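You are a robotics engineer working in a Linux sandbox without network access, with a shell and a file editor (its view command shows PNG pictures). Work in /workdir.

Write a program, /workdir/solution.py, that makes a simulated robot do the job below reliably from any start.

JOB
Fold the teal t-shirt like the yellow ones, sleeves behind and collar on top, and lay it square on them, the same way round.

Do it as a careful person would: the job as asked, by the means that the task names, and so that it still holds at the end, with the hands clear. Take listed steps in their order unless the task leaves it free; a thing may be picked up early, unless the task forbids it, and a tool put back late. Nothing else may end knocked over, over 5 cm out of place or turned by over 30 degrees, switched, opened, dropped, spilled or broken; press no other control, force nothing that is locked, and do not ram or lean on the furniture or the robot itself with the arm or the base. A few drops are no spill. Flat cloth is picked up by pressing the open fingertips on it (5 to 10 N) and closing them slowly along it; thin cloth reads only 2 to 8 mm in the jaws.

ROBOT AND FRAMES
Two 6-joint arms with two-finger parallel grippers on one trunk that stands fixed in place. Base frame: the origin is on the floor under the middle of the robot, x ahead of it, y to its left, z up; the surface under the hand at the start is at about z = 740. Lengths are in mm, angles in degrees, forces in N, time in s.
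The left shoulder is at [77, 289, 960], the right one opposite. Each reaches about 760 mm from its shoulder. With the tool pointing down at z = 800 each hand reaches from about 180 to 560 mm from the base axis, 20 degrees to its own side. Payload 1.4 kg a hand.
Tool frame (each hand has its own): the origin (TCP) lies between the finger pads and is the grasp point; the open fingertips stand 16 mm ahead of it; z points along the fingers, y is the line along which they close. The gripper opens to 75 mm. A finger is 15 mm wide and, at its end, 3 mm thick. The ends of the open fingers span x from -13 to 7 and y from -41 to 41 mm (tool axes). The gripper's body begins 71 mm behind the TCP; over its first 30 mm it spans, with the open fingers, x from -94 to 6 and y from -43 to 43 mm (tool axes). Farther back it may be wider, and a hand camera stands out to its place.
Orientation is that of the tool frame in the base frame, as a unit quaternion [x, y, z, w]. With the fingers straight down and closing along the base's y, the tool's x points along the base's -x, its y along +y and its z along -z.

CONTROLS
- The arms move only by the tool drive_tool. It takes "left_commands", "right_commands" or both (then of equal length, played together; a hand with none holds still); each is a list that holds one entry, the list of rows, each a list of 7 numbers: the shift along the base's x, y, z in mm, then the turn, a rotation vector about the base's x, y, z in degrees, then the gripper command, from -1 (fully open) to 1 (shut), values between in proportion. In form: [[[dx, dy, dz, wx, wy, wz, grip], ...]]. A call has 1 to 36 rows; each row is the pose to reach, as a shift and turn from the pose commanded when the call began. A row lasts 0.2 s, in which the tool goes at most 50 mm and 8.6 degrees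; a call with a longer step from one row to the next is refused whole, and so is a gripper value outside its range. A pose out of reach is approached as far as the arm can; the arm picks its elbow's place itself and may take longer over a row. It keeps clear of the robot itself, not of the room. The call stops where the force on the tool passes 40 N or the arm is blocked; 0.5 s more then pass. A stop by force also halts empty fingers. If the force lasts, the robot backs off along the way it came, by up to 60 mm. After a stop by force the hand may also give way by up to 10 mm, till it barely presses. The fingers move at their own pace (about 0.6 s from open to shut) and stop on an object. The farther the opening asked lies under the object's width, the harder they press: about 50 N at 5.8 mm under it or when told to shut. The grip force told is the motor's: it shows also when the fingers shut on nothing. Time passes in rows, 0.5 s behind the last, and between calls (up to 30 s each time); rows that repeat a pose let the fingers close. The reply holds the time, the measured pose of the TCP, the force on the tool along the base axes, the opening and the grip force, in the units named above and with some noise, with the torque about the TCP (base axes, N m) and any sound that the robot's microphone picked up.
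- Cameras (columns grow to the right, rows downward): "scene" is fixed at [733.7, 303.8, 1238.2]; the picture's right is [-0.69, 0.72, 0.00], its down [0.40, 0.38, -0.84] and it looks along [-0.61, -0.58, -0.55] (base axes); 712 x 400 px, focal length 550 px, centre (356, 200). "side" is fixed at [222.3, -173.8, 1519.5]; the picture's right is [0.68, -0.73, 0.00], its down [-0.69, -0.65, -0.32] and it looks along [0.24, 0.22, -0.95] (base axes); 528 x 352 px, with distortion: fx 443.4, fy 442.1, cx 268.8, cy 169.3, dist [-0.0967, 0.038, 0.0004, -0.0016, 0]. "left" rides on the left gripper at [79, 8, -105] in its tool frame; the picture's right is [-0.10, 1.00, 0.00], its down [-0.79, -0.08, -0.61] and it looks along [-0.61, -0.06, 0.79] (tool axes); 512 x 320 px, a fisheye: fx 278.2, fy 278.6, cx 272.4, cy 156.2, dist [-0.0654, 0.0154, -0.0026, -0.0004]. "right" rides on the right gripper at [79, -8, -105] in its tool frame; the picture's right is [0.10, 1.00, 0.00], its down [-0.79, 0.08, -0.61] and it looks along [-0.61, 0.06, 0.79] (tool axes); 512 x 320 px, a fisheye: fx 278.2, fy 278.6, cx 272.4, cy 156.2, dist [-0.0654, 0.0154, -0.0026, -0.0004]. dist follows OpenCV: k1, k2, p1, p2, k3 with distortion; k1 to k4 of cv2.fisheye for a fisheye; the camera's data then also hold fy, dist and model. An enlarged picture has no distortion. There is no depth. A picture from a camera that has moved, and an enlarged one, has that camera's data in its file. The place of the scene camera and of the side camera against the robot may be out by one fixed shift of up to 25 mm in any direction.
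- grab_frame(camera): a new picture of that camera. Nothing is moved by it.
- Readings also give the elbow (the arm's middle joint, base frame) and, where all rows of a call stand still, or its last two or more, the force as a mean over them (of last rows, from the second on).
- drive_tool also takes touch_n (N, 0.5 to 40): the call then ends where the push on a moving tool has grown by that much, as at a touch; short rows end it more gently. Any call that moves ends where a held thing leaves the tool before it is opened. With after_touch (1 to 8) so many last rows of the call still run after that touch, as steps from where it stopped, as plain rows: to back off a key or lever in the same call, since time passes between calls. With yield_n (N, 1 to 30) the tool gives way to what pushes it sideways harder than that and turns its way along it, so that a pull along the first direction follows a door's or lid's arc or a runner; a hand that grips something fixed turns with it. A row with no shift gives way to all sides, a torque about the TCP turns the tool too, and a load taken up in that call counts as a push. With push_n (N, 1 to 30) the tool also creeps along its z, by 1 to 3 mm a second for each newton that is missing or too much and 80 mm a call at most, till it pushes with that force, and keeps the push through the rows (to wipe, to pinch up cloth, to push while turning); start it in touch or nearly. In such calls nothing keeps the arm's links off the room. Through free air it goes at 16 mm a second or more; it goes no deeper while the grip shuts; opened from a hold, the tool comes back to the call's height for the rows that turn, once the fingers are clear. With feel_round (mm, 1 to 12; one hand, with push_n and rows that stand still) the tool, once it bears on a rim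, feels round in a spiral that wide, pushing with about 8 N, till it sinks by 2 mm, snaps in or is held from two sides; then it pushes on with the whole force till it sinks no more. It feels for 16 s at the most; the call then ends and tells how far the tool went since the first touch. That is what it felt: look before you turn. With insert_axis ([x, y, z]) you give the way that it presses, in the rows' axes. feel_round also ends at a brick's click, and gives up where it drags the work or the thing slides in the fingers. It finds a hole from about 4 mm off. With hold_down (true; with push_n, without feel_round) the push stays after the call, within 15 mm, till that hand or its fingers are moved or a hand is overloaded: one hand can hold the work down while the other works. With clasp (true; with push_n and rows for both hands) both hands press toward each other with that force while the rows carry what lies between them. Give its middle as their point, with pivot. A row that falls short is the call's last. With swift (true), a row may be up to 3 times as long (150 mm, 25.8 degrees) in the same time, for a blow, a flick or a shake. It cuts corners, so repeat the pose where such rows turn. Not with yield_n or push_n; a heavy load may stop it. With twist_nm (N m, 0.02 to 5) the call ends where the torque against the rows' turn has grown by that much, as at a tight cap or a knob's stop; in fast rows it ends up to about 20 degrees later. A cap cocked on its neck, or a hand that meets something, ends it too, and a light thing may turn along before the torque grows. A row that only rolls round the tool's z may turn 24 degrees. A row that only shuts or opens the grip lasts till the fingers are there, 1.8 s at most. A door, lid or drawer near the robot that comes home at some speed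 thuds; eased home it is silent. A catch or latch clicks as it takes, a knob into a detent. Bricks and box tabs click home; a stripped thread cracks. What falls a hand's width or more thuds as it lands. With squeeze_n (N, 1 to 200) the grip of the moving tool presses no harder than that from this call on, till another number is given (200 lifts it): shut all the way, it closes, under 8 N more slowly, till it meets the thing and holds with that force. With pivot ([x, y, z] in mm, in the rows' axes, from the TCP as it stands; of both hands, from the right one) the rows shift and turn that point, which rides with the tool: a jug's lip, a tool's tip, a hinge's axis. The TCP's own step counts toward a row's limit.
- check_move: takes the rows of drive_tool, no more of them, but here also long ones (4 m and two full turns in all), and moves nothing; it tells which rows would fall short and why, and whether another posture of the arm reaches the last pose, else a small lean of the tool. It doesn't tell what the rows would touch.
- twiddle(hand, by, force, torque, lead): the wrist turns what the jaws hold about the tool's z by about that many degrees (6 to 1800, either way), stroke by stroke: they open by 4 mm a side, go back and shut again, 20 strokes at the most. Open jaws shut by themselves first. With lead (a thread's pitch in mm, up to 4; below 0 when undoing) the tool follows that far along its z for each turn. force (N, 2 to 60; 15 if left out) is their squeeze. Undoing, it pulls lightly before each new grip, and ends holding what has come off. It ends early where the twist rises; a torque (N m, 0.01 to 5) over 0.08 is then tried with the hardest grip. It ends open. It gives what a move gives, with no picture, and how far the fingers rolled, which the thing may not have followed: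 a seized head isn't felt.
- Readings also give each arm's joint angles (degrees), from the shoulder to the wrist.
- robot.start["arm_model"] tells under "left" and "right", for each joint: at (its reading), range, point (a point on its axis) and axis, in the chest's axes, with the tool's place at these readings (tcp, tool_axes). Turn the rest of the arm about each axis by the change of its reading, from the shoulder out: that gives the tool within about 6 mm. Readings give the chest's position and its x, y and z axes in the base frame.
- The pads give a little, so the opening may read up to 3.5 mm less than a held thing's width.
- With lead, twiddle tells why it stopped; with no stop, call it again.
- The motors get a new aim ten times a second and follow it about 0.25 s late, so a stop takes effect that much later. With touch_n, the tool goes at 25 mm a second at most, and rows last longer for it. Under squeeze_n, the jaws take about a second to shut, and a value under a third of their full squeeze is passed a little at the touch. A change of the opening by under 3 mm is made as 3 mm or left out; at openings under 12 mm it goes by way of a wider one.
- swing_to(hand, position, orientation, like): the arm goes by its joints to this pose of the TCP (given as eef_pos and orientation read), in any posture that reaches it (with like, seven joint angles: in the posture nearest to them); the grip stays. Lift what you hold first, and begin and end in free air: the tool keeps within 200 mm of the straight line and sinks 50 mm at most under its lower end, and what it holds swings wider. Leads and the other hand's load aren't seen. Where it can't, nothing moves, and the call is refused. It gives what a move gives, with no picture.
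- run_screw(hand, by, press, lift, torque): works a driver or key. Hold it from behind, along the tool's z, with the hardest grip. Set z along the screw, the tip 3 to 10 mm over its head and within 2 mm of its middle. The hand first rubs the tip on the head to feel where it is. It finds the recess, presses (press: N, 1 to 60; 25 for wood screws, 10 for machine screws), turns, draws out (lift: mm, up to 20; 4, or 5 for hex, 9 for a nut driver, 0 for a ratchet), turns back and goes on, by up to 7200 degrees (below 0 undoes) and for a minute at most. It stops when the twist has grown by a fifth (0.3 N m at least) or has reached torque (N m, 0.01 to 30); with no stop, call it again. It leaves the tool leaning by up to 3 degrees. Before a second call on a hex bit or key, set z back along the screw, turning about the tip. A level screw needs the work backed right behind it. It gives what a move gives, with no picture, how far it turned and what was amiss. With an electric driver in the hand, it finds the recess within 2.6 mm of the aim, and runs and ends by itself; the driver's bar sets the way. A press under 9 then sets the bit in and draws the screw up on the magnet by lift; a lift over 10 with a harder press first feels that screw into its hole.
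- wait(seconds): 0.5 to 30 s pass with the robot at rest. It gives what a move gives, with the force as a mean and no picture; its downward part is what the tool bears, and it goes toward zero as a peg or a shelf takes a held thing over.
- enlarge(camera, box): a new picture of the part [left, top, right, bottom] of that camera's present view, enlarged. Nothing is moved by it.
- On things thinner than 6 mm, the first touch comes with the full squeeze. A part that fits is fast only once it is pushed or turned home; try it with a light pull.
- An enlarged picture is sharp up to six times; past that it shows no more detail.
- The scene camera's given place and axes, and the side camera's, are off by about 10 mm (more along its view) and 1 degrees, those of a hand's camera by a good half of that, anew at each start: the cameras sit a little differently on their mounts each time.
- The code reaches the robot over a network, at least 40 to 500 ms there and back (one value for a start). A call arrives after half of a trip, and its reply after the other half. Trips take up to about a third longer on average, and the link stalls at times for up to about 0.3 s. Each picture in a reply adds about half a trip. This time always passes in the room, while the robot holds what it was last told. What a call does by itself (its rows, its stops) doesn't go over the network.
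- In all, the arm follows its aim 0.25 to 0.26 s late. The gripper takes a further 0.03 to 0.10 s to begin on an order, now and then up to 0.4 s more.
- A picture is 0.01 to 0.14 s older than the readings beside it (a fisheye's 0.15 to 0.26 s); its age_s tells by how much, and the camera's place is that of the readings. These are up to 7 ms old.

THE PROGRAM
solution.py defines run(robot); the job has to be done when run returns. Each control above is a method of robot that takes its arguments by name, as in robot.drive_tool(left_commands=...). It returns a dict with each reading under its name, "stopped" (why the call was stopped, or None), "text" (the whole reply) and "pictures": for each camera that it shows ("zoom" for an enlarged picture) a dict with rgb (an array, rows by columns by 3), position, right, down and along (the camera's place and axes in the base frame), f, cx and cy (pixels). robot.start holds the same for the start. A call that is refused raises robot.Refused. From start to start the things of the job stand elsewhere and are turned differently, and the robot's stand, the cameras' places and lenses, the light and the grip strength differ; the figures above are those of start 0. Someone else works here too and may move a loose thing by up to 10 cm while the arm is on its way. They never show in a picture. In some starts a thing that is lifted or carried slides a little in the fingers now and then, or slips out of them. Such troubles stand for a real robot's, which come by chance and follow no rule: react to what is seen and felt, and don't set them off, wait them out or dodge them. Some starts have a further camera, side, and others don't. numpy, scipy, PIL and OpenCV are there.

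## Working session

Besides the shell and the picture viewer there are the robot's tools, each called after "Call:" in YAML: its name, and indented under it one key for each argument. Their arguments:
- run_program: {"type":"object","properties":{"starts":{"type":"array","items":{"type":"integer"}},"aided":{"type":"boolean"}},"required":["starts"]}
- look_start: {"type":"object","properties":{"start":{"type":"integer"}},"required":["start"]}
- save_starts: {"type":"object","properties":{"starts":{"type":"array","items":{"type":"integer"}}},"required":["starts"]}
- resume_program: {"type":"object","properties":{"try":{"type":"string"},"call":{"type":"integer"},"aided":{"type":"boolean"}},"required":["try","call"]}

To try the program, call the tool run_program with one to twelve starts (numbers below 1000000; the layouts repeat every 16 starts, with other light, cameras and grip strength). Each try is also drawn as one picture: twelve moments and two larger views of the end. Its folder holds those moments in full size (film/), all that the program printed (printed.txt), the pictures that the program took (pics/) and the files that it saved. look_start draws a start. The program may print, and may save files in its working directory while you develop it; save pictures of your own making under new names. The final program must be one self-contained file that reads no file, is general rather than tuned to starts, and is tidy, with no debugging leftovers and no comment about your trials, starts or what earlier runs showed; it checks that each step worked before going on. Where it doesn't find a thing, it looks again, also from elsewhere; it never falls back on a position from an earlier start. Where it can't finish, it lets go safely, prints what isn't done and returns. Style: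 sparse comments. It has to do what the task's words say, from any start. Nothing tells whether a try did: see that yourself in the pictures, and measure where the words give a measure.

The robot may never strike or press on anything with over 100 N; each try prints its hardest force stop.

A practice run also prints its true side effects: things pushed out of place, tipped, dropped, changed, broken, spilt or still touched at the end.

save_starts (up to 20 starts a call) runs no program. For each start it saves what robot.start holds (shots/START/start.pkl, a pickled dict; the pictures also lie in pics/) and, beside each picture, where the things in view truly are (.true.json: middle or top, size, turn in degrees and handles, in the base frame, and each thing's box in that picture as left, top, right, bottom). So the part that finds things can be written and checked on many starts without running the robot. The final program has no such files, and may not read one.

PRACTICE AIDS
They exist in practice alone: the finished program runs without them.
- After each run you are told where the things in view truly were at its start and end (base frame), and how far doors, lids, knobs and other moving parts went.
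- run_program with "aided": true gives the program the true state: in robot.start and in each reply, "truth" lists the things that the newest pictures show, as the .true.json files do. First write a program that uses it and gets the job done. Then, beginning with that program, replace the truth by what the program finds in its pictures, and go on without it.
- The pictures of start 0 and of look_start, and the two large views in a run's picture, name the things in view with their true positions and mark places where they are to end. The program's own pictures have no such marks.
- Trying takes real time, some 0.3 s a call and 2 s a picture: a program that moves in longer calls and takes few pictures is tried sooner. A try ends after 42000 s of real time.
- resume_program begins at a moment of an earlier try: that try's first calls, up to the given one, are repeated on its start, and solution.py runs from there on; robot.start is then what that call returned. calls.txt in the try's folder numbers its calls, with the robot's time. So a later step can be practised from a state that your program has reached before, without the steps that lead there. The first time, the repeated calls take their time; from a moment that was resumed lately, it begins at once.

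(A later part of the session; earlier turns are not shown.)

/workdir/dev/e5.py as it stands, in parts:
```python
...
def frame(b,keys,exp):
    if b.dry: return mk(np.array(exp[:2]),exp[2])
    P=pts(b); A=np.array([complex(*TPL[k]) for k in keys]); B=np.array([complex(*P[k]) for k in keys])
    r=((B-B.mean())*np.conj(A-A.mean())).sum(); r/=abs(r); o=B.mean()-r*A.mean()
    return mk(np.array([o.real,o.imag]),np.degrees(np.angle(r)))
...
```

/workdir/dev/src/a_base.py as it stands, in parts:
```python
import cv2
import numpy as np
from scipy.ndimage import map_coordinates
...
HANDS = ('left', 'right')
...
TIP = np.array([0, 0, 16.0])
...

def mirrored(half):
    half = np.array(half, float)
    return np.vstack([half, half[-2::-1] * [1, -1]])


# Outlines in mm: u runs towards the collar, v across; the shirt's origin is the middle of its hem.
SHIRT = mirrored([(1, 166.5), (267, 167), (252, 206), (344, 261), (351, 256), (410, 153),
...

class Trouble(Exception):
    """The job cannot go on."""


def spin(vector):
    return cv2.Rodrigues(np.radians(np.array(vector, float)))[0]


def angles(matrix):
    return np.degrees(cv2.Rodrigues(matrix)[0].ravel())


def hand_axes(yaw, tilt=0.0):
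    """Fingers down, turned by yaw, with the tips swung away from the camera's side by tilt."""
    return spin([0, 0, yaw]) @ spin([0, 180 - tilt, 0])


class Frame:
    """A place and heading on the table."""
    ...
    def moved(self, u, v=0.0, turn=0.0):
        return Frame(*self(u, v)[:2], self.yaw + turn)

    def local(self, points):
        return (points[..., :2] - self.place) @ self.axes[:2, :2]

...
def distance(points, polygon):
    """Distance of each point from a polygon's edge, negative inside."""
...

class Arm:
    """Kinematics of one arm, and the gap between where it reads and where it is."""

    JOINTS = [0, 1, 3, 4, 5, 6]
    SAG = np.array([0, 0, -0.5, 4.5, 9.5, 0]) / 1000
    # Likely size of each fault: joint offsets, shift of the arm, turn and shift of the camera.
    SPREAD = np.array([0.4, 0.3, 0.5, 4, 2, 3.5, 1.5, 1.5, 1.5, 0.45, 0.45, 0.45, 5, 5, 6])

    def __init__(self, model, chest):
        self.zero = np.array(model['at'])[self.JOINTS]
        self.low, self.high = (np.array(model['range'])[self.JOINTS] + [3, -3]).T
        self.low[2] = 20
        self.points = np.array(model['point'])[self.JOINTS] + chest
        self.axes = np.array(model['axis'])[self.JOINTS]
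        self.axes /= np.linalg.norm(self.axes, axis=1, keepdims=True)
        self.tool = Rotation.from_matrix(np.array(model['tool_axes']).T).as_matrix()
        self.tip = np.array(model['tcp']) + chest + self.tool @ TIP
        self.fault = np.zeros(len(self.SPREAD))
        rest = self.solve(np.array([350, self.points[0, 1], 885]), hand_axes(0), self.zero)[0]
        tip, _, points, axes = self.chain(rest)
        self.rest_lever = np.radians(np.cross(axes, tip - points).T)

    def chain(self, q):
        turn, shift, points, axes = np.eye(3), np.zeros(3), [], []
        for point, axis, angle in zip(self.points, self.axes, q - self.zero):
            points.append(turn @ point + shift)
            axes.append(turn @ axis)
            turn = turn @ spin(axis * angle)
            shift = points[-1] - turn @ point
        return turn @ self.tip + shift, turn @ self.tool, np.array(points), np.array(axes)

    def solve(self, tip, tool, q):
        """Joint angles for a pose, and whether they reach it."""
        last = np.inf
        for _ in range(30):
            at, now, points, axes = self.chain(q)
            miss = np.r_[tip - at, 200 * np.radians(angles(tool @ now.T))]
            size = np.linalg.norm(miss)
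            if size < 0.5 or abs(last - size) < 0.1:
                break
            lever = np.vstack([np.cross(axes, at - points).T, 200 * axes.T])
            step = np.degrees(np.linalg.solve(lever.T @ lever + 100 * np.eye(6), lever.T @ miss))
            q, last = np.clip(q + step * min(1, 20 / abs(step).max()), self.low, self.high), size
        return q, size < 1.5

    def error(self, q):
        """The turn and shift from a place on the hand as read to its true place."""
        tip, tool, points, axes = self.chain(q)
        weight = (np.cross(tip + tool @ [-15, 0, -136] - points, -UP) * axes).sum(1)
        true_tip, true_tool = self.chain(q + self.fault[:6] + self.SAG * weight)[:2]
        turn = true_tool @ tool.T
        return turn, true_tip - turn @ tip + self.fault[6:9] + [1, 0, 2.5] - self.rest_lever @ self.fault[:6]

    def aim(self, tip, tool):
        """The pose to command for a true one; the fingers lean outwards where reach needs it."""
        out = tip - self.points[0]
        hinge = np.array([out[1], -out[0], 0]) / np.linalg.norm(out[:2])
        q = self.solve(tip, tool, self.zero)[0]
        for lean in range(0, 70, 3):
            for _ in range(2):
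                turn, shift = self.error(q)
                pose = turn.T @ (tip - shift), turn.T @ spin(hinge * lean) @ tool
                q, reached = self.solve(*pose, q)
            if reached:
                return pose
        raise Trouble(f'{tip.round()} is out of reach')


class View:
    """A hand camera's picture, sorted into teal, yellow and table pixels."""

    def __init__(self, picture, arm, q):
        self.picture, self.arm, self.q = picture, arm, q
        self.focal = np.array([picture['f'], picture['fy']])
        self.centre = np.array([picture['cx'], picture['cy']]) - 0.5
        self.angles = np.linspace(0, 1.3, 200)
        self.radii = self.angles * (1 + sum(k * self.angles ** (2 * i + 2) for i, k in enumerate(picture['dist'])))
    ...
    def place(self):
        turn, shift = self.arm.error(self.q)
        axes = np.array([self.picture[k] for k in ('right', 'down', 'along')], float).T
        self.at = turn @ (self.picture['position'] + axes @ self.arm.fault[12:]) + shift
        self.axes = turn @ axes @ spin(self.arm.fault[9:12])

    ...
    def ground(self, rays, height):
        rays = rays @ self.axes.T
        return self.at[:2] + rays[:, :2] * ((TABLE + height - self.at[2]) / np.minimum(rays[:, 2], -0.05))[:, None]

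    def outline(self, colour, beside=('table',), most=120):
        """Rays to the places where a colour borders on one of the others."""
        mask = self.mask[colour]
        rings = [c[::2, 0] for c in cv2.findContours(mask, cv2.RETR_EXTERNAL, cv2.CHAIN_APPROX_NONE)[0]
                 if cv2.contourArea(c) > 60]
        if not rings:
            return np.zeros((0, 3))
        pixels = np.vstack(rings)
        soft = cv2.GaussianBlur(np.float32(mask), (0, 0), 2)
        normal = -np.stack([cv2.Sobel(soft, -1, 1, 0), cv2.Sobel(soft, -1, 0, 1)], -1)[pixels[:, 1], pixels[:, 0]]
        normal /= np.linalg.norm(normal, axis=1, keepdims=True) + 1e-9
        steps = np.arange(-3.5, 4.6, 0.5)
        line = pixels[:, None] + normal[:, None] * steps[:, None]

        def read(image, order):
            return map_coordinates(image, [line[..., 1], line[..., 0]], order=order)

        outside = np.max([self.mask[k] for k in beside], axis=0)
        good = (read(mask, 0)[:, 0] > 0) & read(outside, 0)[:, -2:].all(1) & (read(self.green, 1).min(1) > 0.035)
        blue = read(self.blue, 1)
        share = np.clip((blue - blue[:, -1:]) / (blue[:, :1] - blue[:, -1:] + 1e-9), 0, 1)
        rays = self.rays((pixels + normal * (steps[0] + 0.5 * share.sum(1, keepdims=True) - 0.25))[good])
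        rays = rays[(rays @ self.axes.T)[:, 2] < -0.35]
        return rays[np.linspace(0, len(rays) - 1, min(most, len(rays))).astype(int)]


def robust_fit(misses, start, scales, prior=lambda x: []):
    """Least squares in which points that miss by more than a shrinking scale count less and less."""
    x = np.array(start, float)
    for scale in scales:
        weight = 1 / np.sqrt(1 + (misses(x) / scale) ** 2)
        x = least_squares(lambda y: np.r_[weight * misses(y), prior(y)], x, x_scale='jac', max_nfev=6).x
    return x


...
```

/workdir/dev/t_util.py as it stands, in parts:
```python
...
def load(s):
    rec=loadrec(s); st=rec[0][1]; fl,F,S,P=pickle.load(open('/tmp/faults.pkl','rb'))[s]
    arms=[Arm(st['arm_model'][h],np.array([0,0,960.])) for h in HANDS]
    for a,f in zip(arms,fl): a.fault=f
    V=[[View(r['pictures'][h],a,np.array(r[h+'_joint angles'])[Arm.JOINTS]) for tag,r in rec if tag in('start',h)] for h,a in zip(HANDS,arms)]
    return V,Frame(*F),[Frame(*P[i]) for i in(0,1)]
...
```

```bash
cd /workdir/dev/src && python3 - <<'E'
s=open('a_base.py').read()
i=s.index("class Arm:"); j=s.index("class View:")
arm='''class Arm:
    """Kinematics of one arm: where it reads at given joint angles, and where it truly is."""

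    JOINTS = [0, 1, 3, 4, 5, 6]
    SAG = np.array([0, 0, -0.5, 4.5, 9.5, 0]) / 1000
    FRICTION = np.array([0.26, 1.05, 0.92, 0.65, 0.7, 0.58])
    DROOP = np.array([0, 0, 0.3, 0, 0, 0])
    # Likely size of each fault: joint offsets, shift of the arm, turn and shift of the camera.
    SPREAD = np.array([0.4, 0.3, 0.5, 4, 2, 3.5, 1.5, 1.5, 1.5, 0.45, 0.45, 0.45, 5, 5, 6])

    def __init__(self, model, chest):
        self.zero = np.array(model['at'])[self.JOINTS]
        self.low, self.high = (np.array(model['range'])[self.JOINTS] + [3, -3]).T
        self.low[2] = 20
        self.points = np.array(model['point'])[self.JOINTS] + chest
        self.axes = np.array(model['axis'])[self.JOINTS]
        self.axes /= np.linalg.norm(self.axes, axis=1, keepdims=True)
        self.tool = Rotation.from_matrix(np.array(model['tool_axes']).T).as_matrix()
        self.tip = np.array(model['tcp']) + chest + self.tool @ TIP
        self.fault = np.zeros(len(self.SPREAD))
        ahead = np.array([350, self.points[0, 1], 885])
        tip, _, points, axes = self.chain(self.solve(ahead, hand_axes(0), self.zero, self.chain)[0])
        self.lever = np.radians(np.cross(axes, tip - points).T)

    def chain(self, q):
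        turn, shift, points, axes = np.eye(3), np.zeros(3), [], []
        for point, axis, angle in zip(self.points, self.axes, q - self.zero):
            points.append(turn @ point + shift)
            axes.append(turn @ axis)
            turn = turn @ spin(axis * angle)
            shift = points[-1] - turn @ point
        return turn @ self.tip + shift, turn @ self.tool, np.array(points), np.array(axes)

    def actual(self, q):
        tip, tool, points, axes = self.chain(q)
        out = tip + tool @ [-15, 0, -136] - points
        weight = out[:, 0] * axes[:, 1] - out[:, 1] * axes[:, 0]
        tip, tool, points, axes = self.chain(q + self.fault[:6] + self.SAG * weight)
        shift = self.fault[6:9] + [1, 0, 2.5] - self.lever @ self.fault[:6]
        return tip + shift, tool, points + shift, axes

    def error(self, q):
        """The turn and shift from a place on the hand as read to its true place."""
        (tip, tool), (true_tip, true_tool) = self.chain(q)[:2], self.actual(q)[:2]
        turn = true_tool @ tool.T
        return turn, true_tip - turn @ tip

    def solve(self, tip, tool, q, pose_of):
        """Joint angles for a pose, and whether they reach it."""
        last = np.inf
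        for _ in range(30):
            at, now, points, axes = pose_of(q)
            miss = np.r_[tip - at, 200 * np.radians(angles(tool @ now.T))]
            size = np.linalg.norm(miss)
            if size < 0.2 or abs(last - size) < 0.05:
                break
            lever = np.vstack([np.cross(axes, at - points).T, 200 * axes.T])
            step = np.degrees(np.linalg.solve(lever.T @ lever + 100 * np.eye(6), lever.T @ miss))
            q, last = np.clip(q + step * min(1, 20 / abs(step).max()), self.low, self.high), size
        return q, size < 1.5

    def leaned(self, tip, tool, level=False):
        """The tool, leaned outwards as far as reach needs; with level, both fingertips stay at one height."""
        out = tip - self.points[0]
        hinge = np.array([out[1], -out[0], 0]) / np.linalg.norm(out[:2])
        if level:
            hinge = tool[:, 1] * np.sign(hinge @ tool[:, 1])
        q = self.zero
        for lean in range(0, 70, 3):
            q, reached = self.solve(tip, spin(hinge * lean) @ tool, q, self.actual)
            if reached:
                return spin(hinge * lean) @ tool
        raise Trouble(f'{tip.round()} is out of reach')


'''
s=s[:i]+arm+s[j:]
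s=s.replace("import cv2\n","from collections import namedtuple\n\nimport cv2\n",1)
s=s.replace('''def mirrored(half):
    half = np.array(half, float)
    return np.vstack([half, half[-2::-1] * [1, -1]])
''','''def mirrored(half):
    half = np.array(half, float)
    return np.vstack([half, half[-2:0:-1] * [1, -1]])
''')
i=s.index("# Outlines in mm"); j=s.index("class Trouble")
s=s[:i]+'''# Outlines in mm, u towards the collar and v across: the open shirt from its hem, a folded one from its middle.
SHIRT = mirrored([(1, 0), (1, 166.5), (220, 167), (267, 167), (252, 206), (344, 261), (351, 256), (410, 153),
                  (428, 107), (433, 95), (438, 82), (444, 67), (457, 55), (447, 42), (442, 22), (441, 0)])
FOLDED = mirrored([(-111, 0), (-107, 72), (-98, 85), (15, 91.5), (86, 92), (94, 84), (99, 62), (110, 55),
                   (102, 32), (96, 0)])
MIDDLE = 229.0
LAYER = 21.0


'''+s[j:]
i=s.index("def robust_fit")
s=s[:i]
open('a_base.py','w').write(s)
E
cat > b_find.py <<'E'
def robust_fit(misses, start, scales, prior):
    """Least squares in which points that miss by more than a shrinking scale count less and less."""
    x = np.array(start, float)
    for scale in scales:
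        weight = 1 / np.sqrt(1 + (misses(x) / scale) ** 2)
        x = least_squares(lambda y: np.r_[weight * misses(y), prior(y)], x, x_scale='jac', max_nfev=5).x
    return x


def border(views, colours, heights, most):
    """The outline of these colours against the table, as seen at each height."""
    rays = [np.vstack([view.outline(colour, most) for colour in colours]) for view in views]
    return [np.vstack([view.ground(r, height) for view, r in zip(views, rays)]) for height in heights]


class Shirt:
    """The teal shirt on the table. edges: how far its left and right side lie from the middle line."""

    STATIONS = [0, 220, 430]
    OPEN = 300.0

    def __init__(self, frame, edges=((OPEN,) * 3,) * 2, match=0.0):
        self.frame, self.edges, self.match = frame, np.array(edges, float), match

    def outline(self):
        left, right = (np.interp(SHIRT[:, 0], self.STATIONS, side) for side in self.edges)
        return np.c_[SHIRT[:, 0], np.clip(SHIRT[:, 1], -right, left)]

    def middle(self):
        """The frame in the middle of the shirt as it lies, along it."""
        if self.edges.max() > 200:
            return self.frame.moved(MIDDLE)
        slope, off = np.polyfit(np.array(self.STATIONS) - MIDDLE, (self.edges[0] - self.edges[1]) / 2, 1)
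        return self.frame.moved(MIDDLE, off, np.degrees(np.arctan(slope)))

    def put(self, middle):
        return Shirt(middle.moved(-MIDDLE), self.edges)

    def seen(self, views, scales=(40, 12, 4)):
        points, = border(views, ['teal'], [3 if self.edges.min() > 200 else 6], 100)
        if len(points) < 30:
            return Shirt(self.frame, self.edges)

        def shirt(x):
            return Shirt(Frame(*x[:3]), x[3:].reshape(2, 3))

        def misses(x):
            return distance(Frame(*x[:3]).local(points), shirt(x).outline())

        start = np.r_[self.frame.place, self.frame.yaw, self.edges.ravel()]
        x = robust_fit(misses, start, scales, lambda x: (x - start) * np.r_[0.1, 0.1, 0.4, [0.4] * 6])
        found = shirt(x)
        found.match = np.mean(abs(misses(x)) < 9)
        return found

    def guesses(self, views):
        points, = border(views, ['teal'], [3], 100)
        return [self.put(frame) for frame in all_headings(points)]


class Pile:
    """The yellow shirts: the top one's frame, and the lower one's offset from it."""

    def __init__(self, frame, lower=(0, 0, 0), loaded=False, match=0.0):
        self.frame, self.lower, self.loaded, self.match = frame, np.array(lower, float), loaded, match

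    def middle(self):
        return self.frame

    def put(self, middle):
        return Pile(middle, self.lower, self.loaded)

    def seen(self, views, scales=(40, 12, 4)):
        heights = [12, 12 + LAYER] + [2.7 * LAYER] * self.loaded
        layers = border(views, ['yellow'] + ['teal'] * self.loaded, heights, 80)
        if len(layers[0]) < 30:
            return self.put(self.frame)

        def misses(x):
            top = Frame(*x[:3])
            frames = top.moved(*x[3:]), top, top
            return np.min([distance(f.local(points), FOLDED) for f, points in zip(frames, layers)], axis=0)

        start = np.r_[self.frame.place, self.frame.yaw, self.lower]
        x = robust_fit(misses, start, scales, lambda x: (x - start) * [0.1, 0.1, 0.2, 0.5, 0.5, 1.5])
        return Pile(Frame(*x[:3]), x[3:], self.loaded, np.mean(abs(misses(x)) < (18 if self.loaded else 5)))

    def guesses(self, views):
        points, = border(views, ['yellow'], [LAYER], 80)
        return [self.put(frame) for frame in all_headings(points)]


def all_headings(points):
    if len(points) < 30:
        return []
    centre = np.percentile(points, [5, 95], axis=0).mean(0)
    return [Frame(*centre, yaw) for yaw in range(-135, 181, 45)]


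def best_match(thing, views):
    """The thing wherever it fits best, whatever its place was."""
    return max([guess.seen(views, (60, 25, 10, 4)) for guess in thing.guesses(views)] + [thing.put(thing.middle())],
               key=lambda found: found.match)


def calibrate(arms, views, shirt):
    """Fits the faults of both arms and the open shirt's place to its outline in all views."""
    rays = [view.outline('teal', 60) for view in views]

    def misses(x):
        for arm, fault in zip(arms, x[3:].reshape(2, -1)):
            arm.fault = fault * Arm.SPREAD
        for view in views:
            view.place()
        points = np.vstack([view.ground(r, 3) for view, r in zip(views, rays)])
        return distance(Frame(*x[:3]).local(points), SHIRT)

    start = np.r_[shirt.frame.place, shirt.frame.yaw, np.concatenate([arm.fault / Arm.SPREAD for arm in arms])]
    x = robust_fit(misses, start, (40, 15, 6, 2.5, 2), lambda x: 2.5 * x[3:])
    return Shirt(Frame(*x[:3]), match=np.mean(abs(misses(x)) < 4))


E
python3 - <<'E'
s=open('a_base.py').read()
s=s.replace('''    def outline(self, colour, beside=('table',), most=120):
        """Rays to the places where a colour borders on one of the others."""''','''    def outline(self, colour, most):
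        """Rays to the places where a colour borders on the table."""''')
s=s.replace('''        outside = np.max([self.mask[k] for k in beside], axis=0)
        good = (read(mask, 0)[:, 0] > 0) & read(outside, 0)[:, -2:].all(1) & (read(self.green, 1).min(1) > 0.035)
''','''        good = (read(mask, 0)[:, 0] > 0) & read(self.mask['table'], 0)[:, -2:].all(1)
        good &= read(self.green, 1).min(1) > 0.035
''')
open('a_base.py','w').write(s)
E
cd ..; cat > t_s.py <<'E'
import sys,time,pickle,json,glob
exec(open('src/a_base.py').read()+open('src/b_find.py').read())
np.set_printoptions(suppress=True,linewidth=200,precision=1)
for s in list(range(16))+[17,33,49,65,81,97,113,129,145,161,177]:
    st=pickle.load(open(f'../shots/{s}/start.pkl','rb')); th=[t for f in glob.glob(f'../shots/{s}/pics/*.true.json') for t in json.load(open(f))['things']]
    T=[t for t in th if 'teal' in t['name']][0]; P=[t for t in th if 'yellow' in t['name'] and t['centre'][2]>760][0]
    V=[View(st['pictures'][h],Arm(st['arm_model'][h],np.array(st['chest position'])),np.array(st[h+'_joint angles'])[Arm.JOINTS]) for h in HANDS]
    t0=time.process_time(); S=best_match(Shirt(Frame(0,0,0)),V); t1=time.process_time(); Q=best_match(Pile(Frame(0,0,0)),V[1:]); t2=time.process_time()
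    print(s,'%.1f'%(t1-t0),S.frame.place-[T['own_corners'][1][0],T['centre'][1]],'%.0f %.2f'%(S.frame.yaw,S.match),'| %.1f'%(t2-t1),Q.frame.place-P['centre'][:2],'%.0f %.2f'%(Q.frame.yaw-P['yaw']-90,Q.match),Q.lower)
E
OMP_NUM_THREADS=1 python3 t_s.py
```

```text
0 0.8 [-27.4  16.3] 2 0.54 | 0.3 [-2.6 16.8] -173 0.82 [-6.3  3.8  0.3]
1 0.7 [ 1.1 -6. ] 3 0.58 | 0.3 [24.   9.1] 6 1.00 [ 4.1  3.4 -3.9]
2 0.7 [ 1.7 10.2] -1 0.34 | 0.3 [ 20.8 -10.4] -2 0.95 [-9.5 10.9 -2.8]
3 0.7 [7.2 2.4] -1 0.68 | 0.3 [5.6 2.2] -0 1.00 [ 3.2 -0.2 -3.2]
4 0.7 [12.1 -2. ] 2 0.34 | 0.3 [15.7 16.3] 3 1.00 [ 2.4 -1.1 -3.2]
5 0.7 [11.6 -7.2] 1 0.52 | 0.3 [ 49.4 -22.7] -1 0.90 [-17.8  13.5  -2. ]
6 0.8 [ 2.7 19. ] -2 0.40 | 0.4 [-0.8 33.9] -0 0.88 [ 5.9 -8.3 -1.8]
7 0.8 [-19.7   9.7] -4 0.48 | 0.4 [-13.6 -11.9] 7 0.95 [ 8.2  6.2 -3.9]
8 0.8 [  6.3 -11.1] -3 0.75 | 0.4 [ 3.6 -9.8] 91 0.72 [-14.9  26.9  -4.2]
9 0.8 [3.9 5.4] 0 0.71 | 0.3 [ 4.4 18.2] -2 1.00 [-11.8 -22.9   1.5]
10 0.8 [26.4 -6. ] 3 0.30 | 0.4 [25.5 58.7] -5 1.00 [-4.1 -5.8  1.9]
11 0.8 [4.3 6.9] -0 0.47 | 0.4 [ 13.1 -22.8] -1 0.90 [-10.   17.6  -4. ]
12 0.9 [ 5.1 -4.9] -2 0.71 | 0.4 [  3.4 -15. ] -1 0.93 [-0.7  6.1 -4. ]
13 0.9 [  5.6 -16.9] 2 0.49 | 0.4 [-7.2 -8.4] 2 0.99 [ 3.5  5.9 -4.3]
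14 0.9 [-14.   7.] -1 0.41 | 0.4 [-29.    4.6] -2 0.97 [18.9  0.2 -4.6]
15 0.8 [-3.8 -3.4] -1 0.43 | 0.4 [-12.9   8.5] 1 0.89 [ 4.4 -1.4 -3.7]
17 0.8 [4.  1.9] 2 0.59 | 0.4 [31.1 -1. ] 3 0.95 [-5.3 10.8 -2.3]
33 0.8 [0.6 2.9] 2 0.63 | 0.3 [28.9 20.4] 5 1.00 [ 4.3  1.2 -3.5]
49 0.8 [1.2 2.2] 1 0.68 | 0.4 [22.3 -0.7] 6 0.99 [-0.2  7.2 -3.8]
65 0.8 [-0.8  2.5] 3 0.70 | 0.3 [27.9  7.6] 6 0.97 [-3.1  6.5 -4. ]
81 0.7 [0.3 1.9] 1 0.53 | 0.3 [27.6 11.7] 5 1.00 [ 0.3  6.8 -3.8]
97 0.8 [-2.3 -4.1] 4 0.60 | 0.4 [31.6  5.9] 4 0.99 [-1.3  8.4 -2.5]
113 0.8 [-2.4 -0.8] 2 0.66 | 0.3 [27.8  1.5] 5 0.97 [-1.2  9.8 -4.1]
129 0.7 [-2.5  2.4] 2 0.59 | 0.3 [23.7 16.2] 4 1.00 [ 4.   2.  -2.9]
145 0.7 [-1.9  8.8] -1 0.74 | 0.3 [32.  17.3] 5 1.00 [ 2.8  3.2 -3.2]
161 0.7 [-0.7 -1.9] 2 0.66 | 0.3 [24.2 -5. ] 5 0.97 [-5.  10.3 -4.2]
177 0.7 [3.  3.2] 2 0.69 | 0.3 [39.2 10.2] 6 1.00 [-0.8  9.  -3.7]
```

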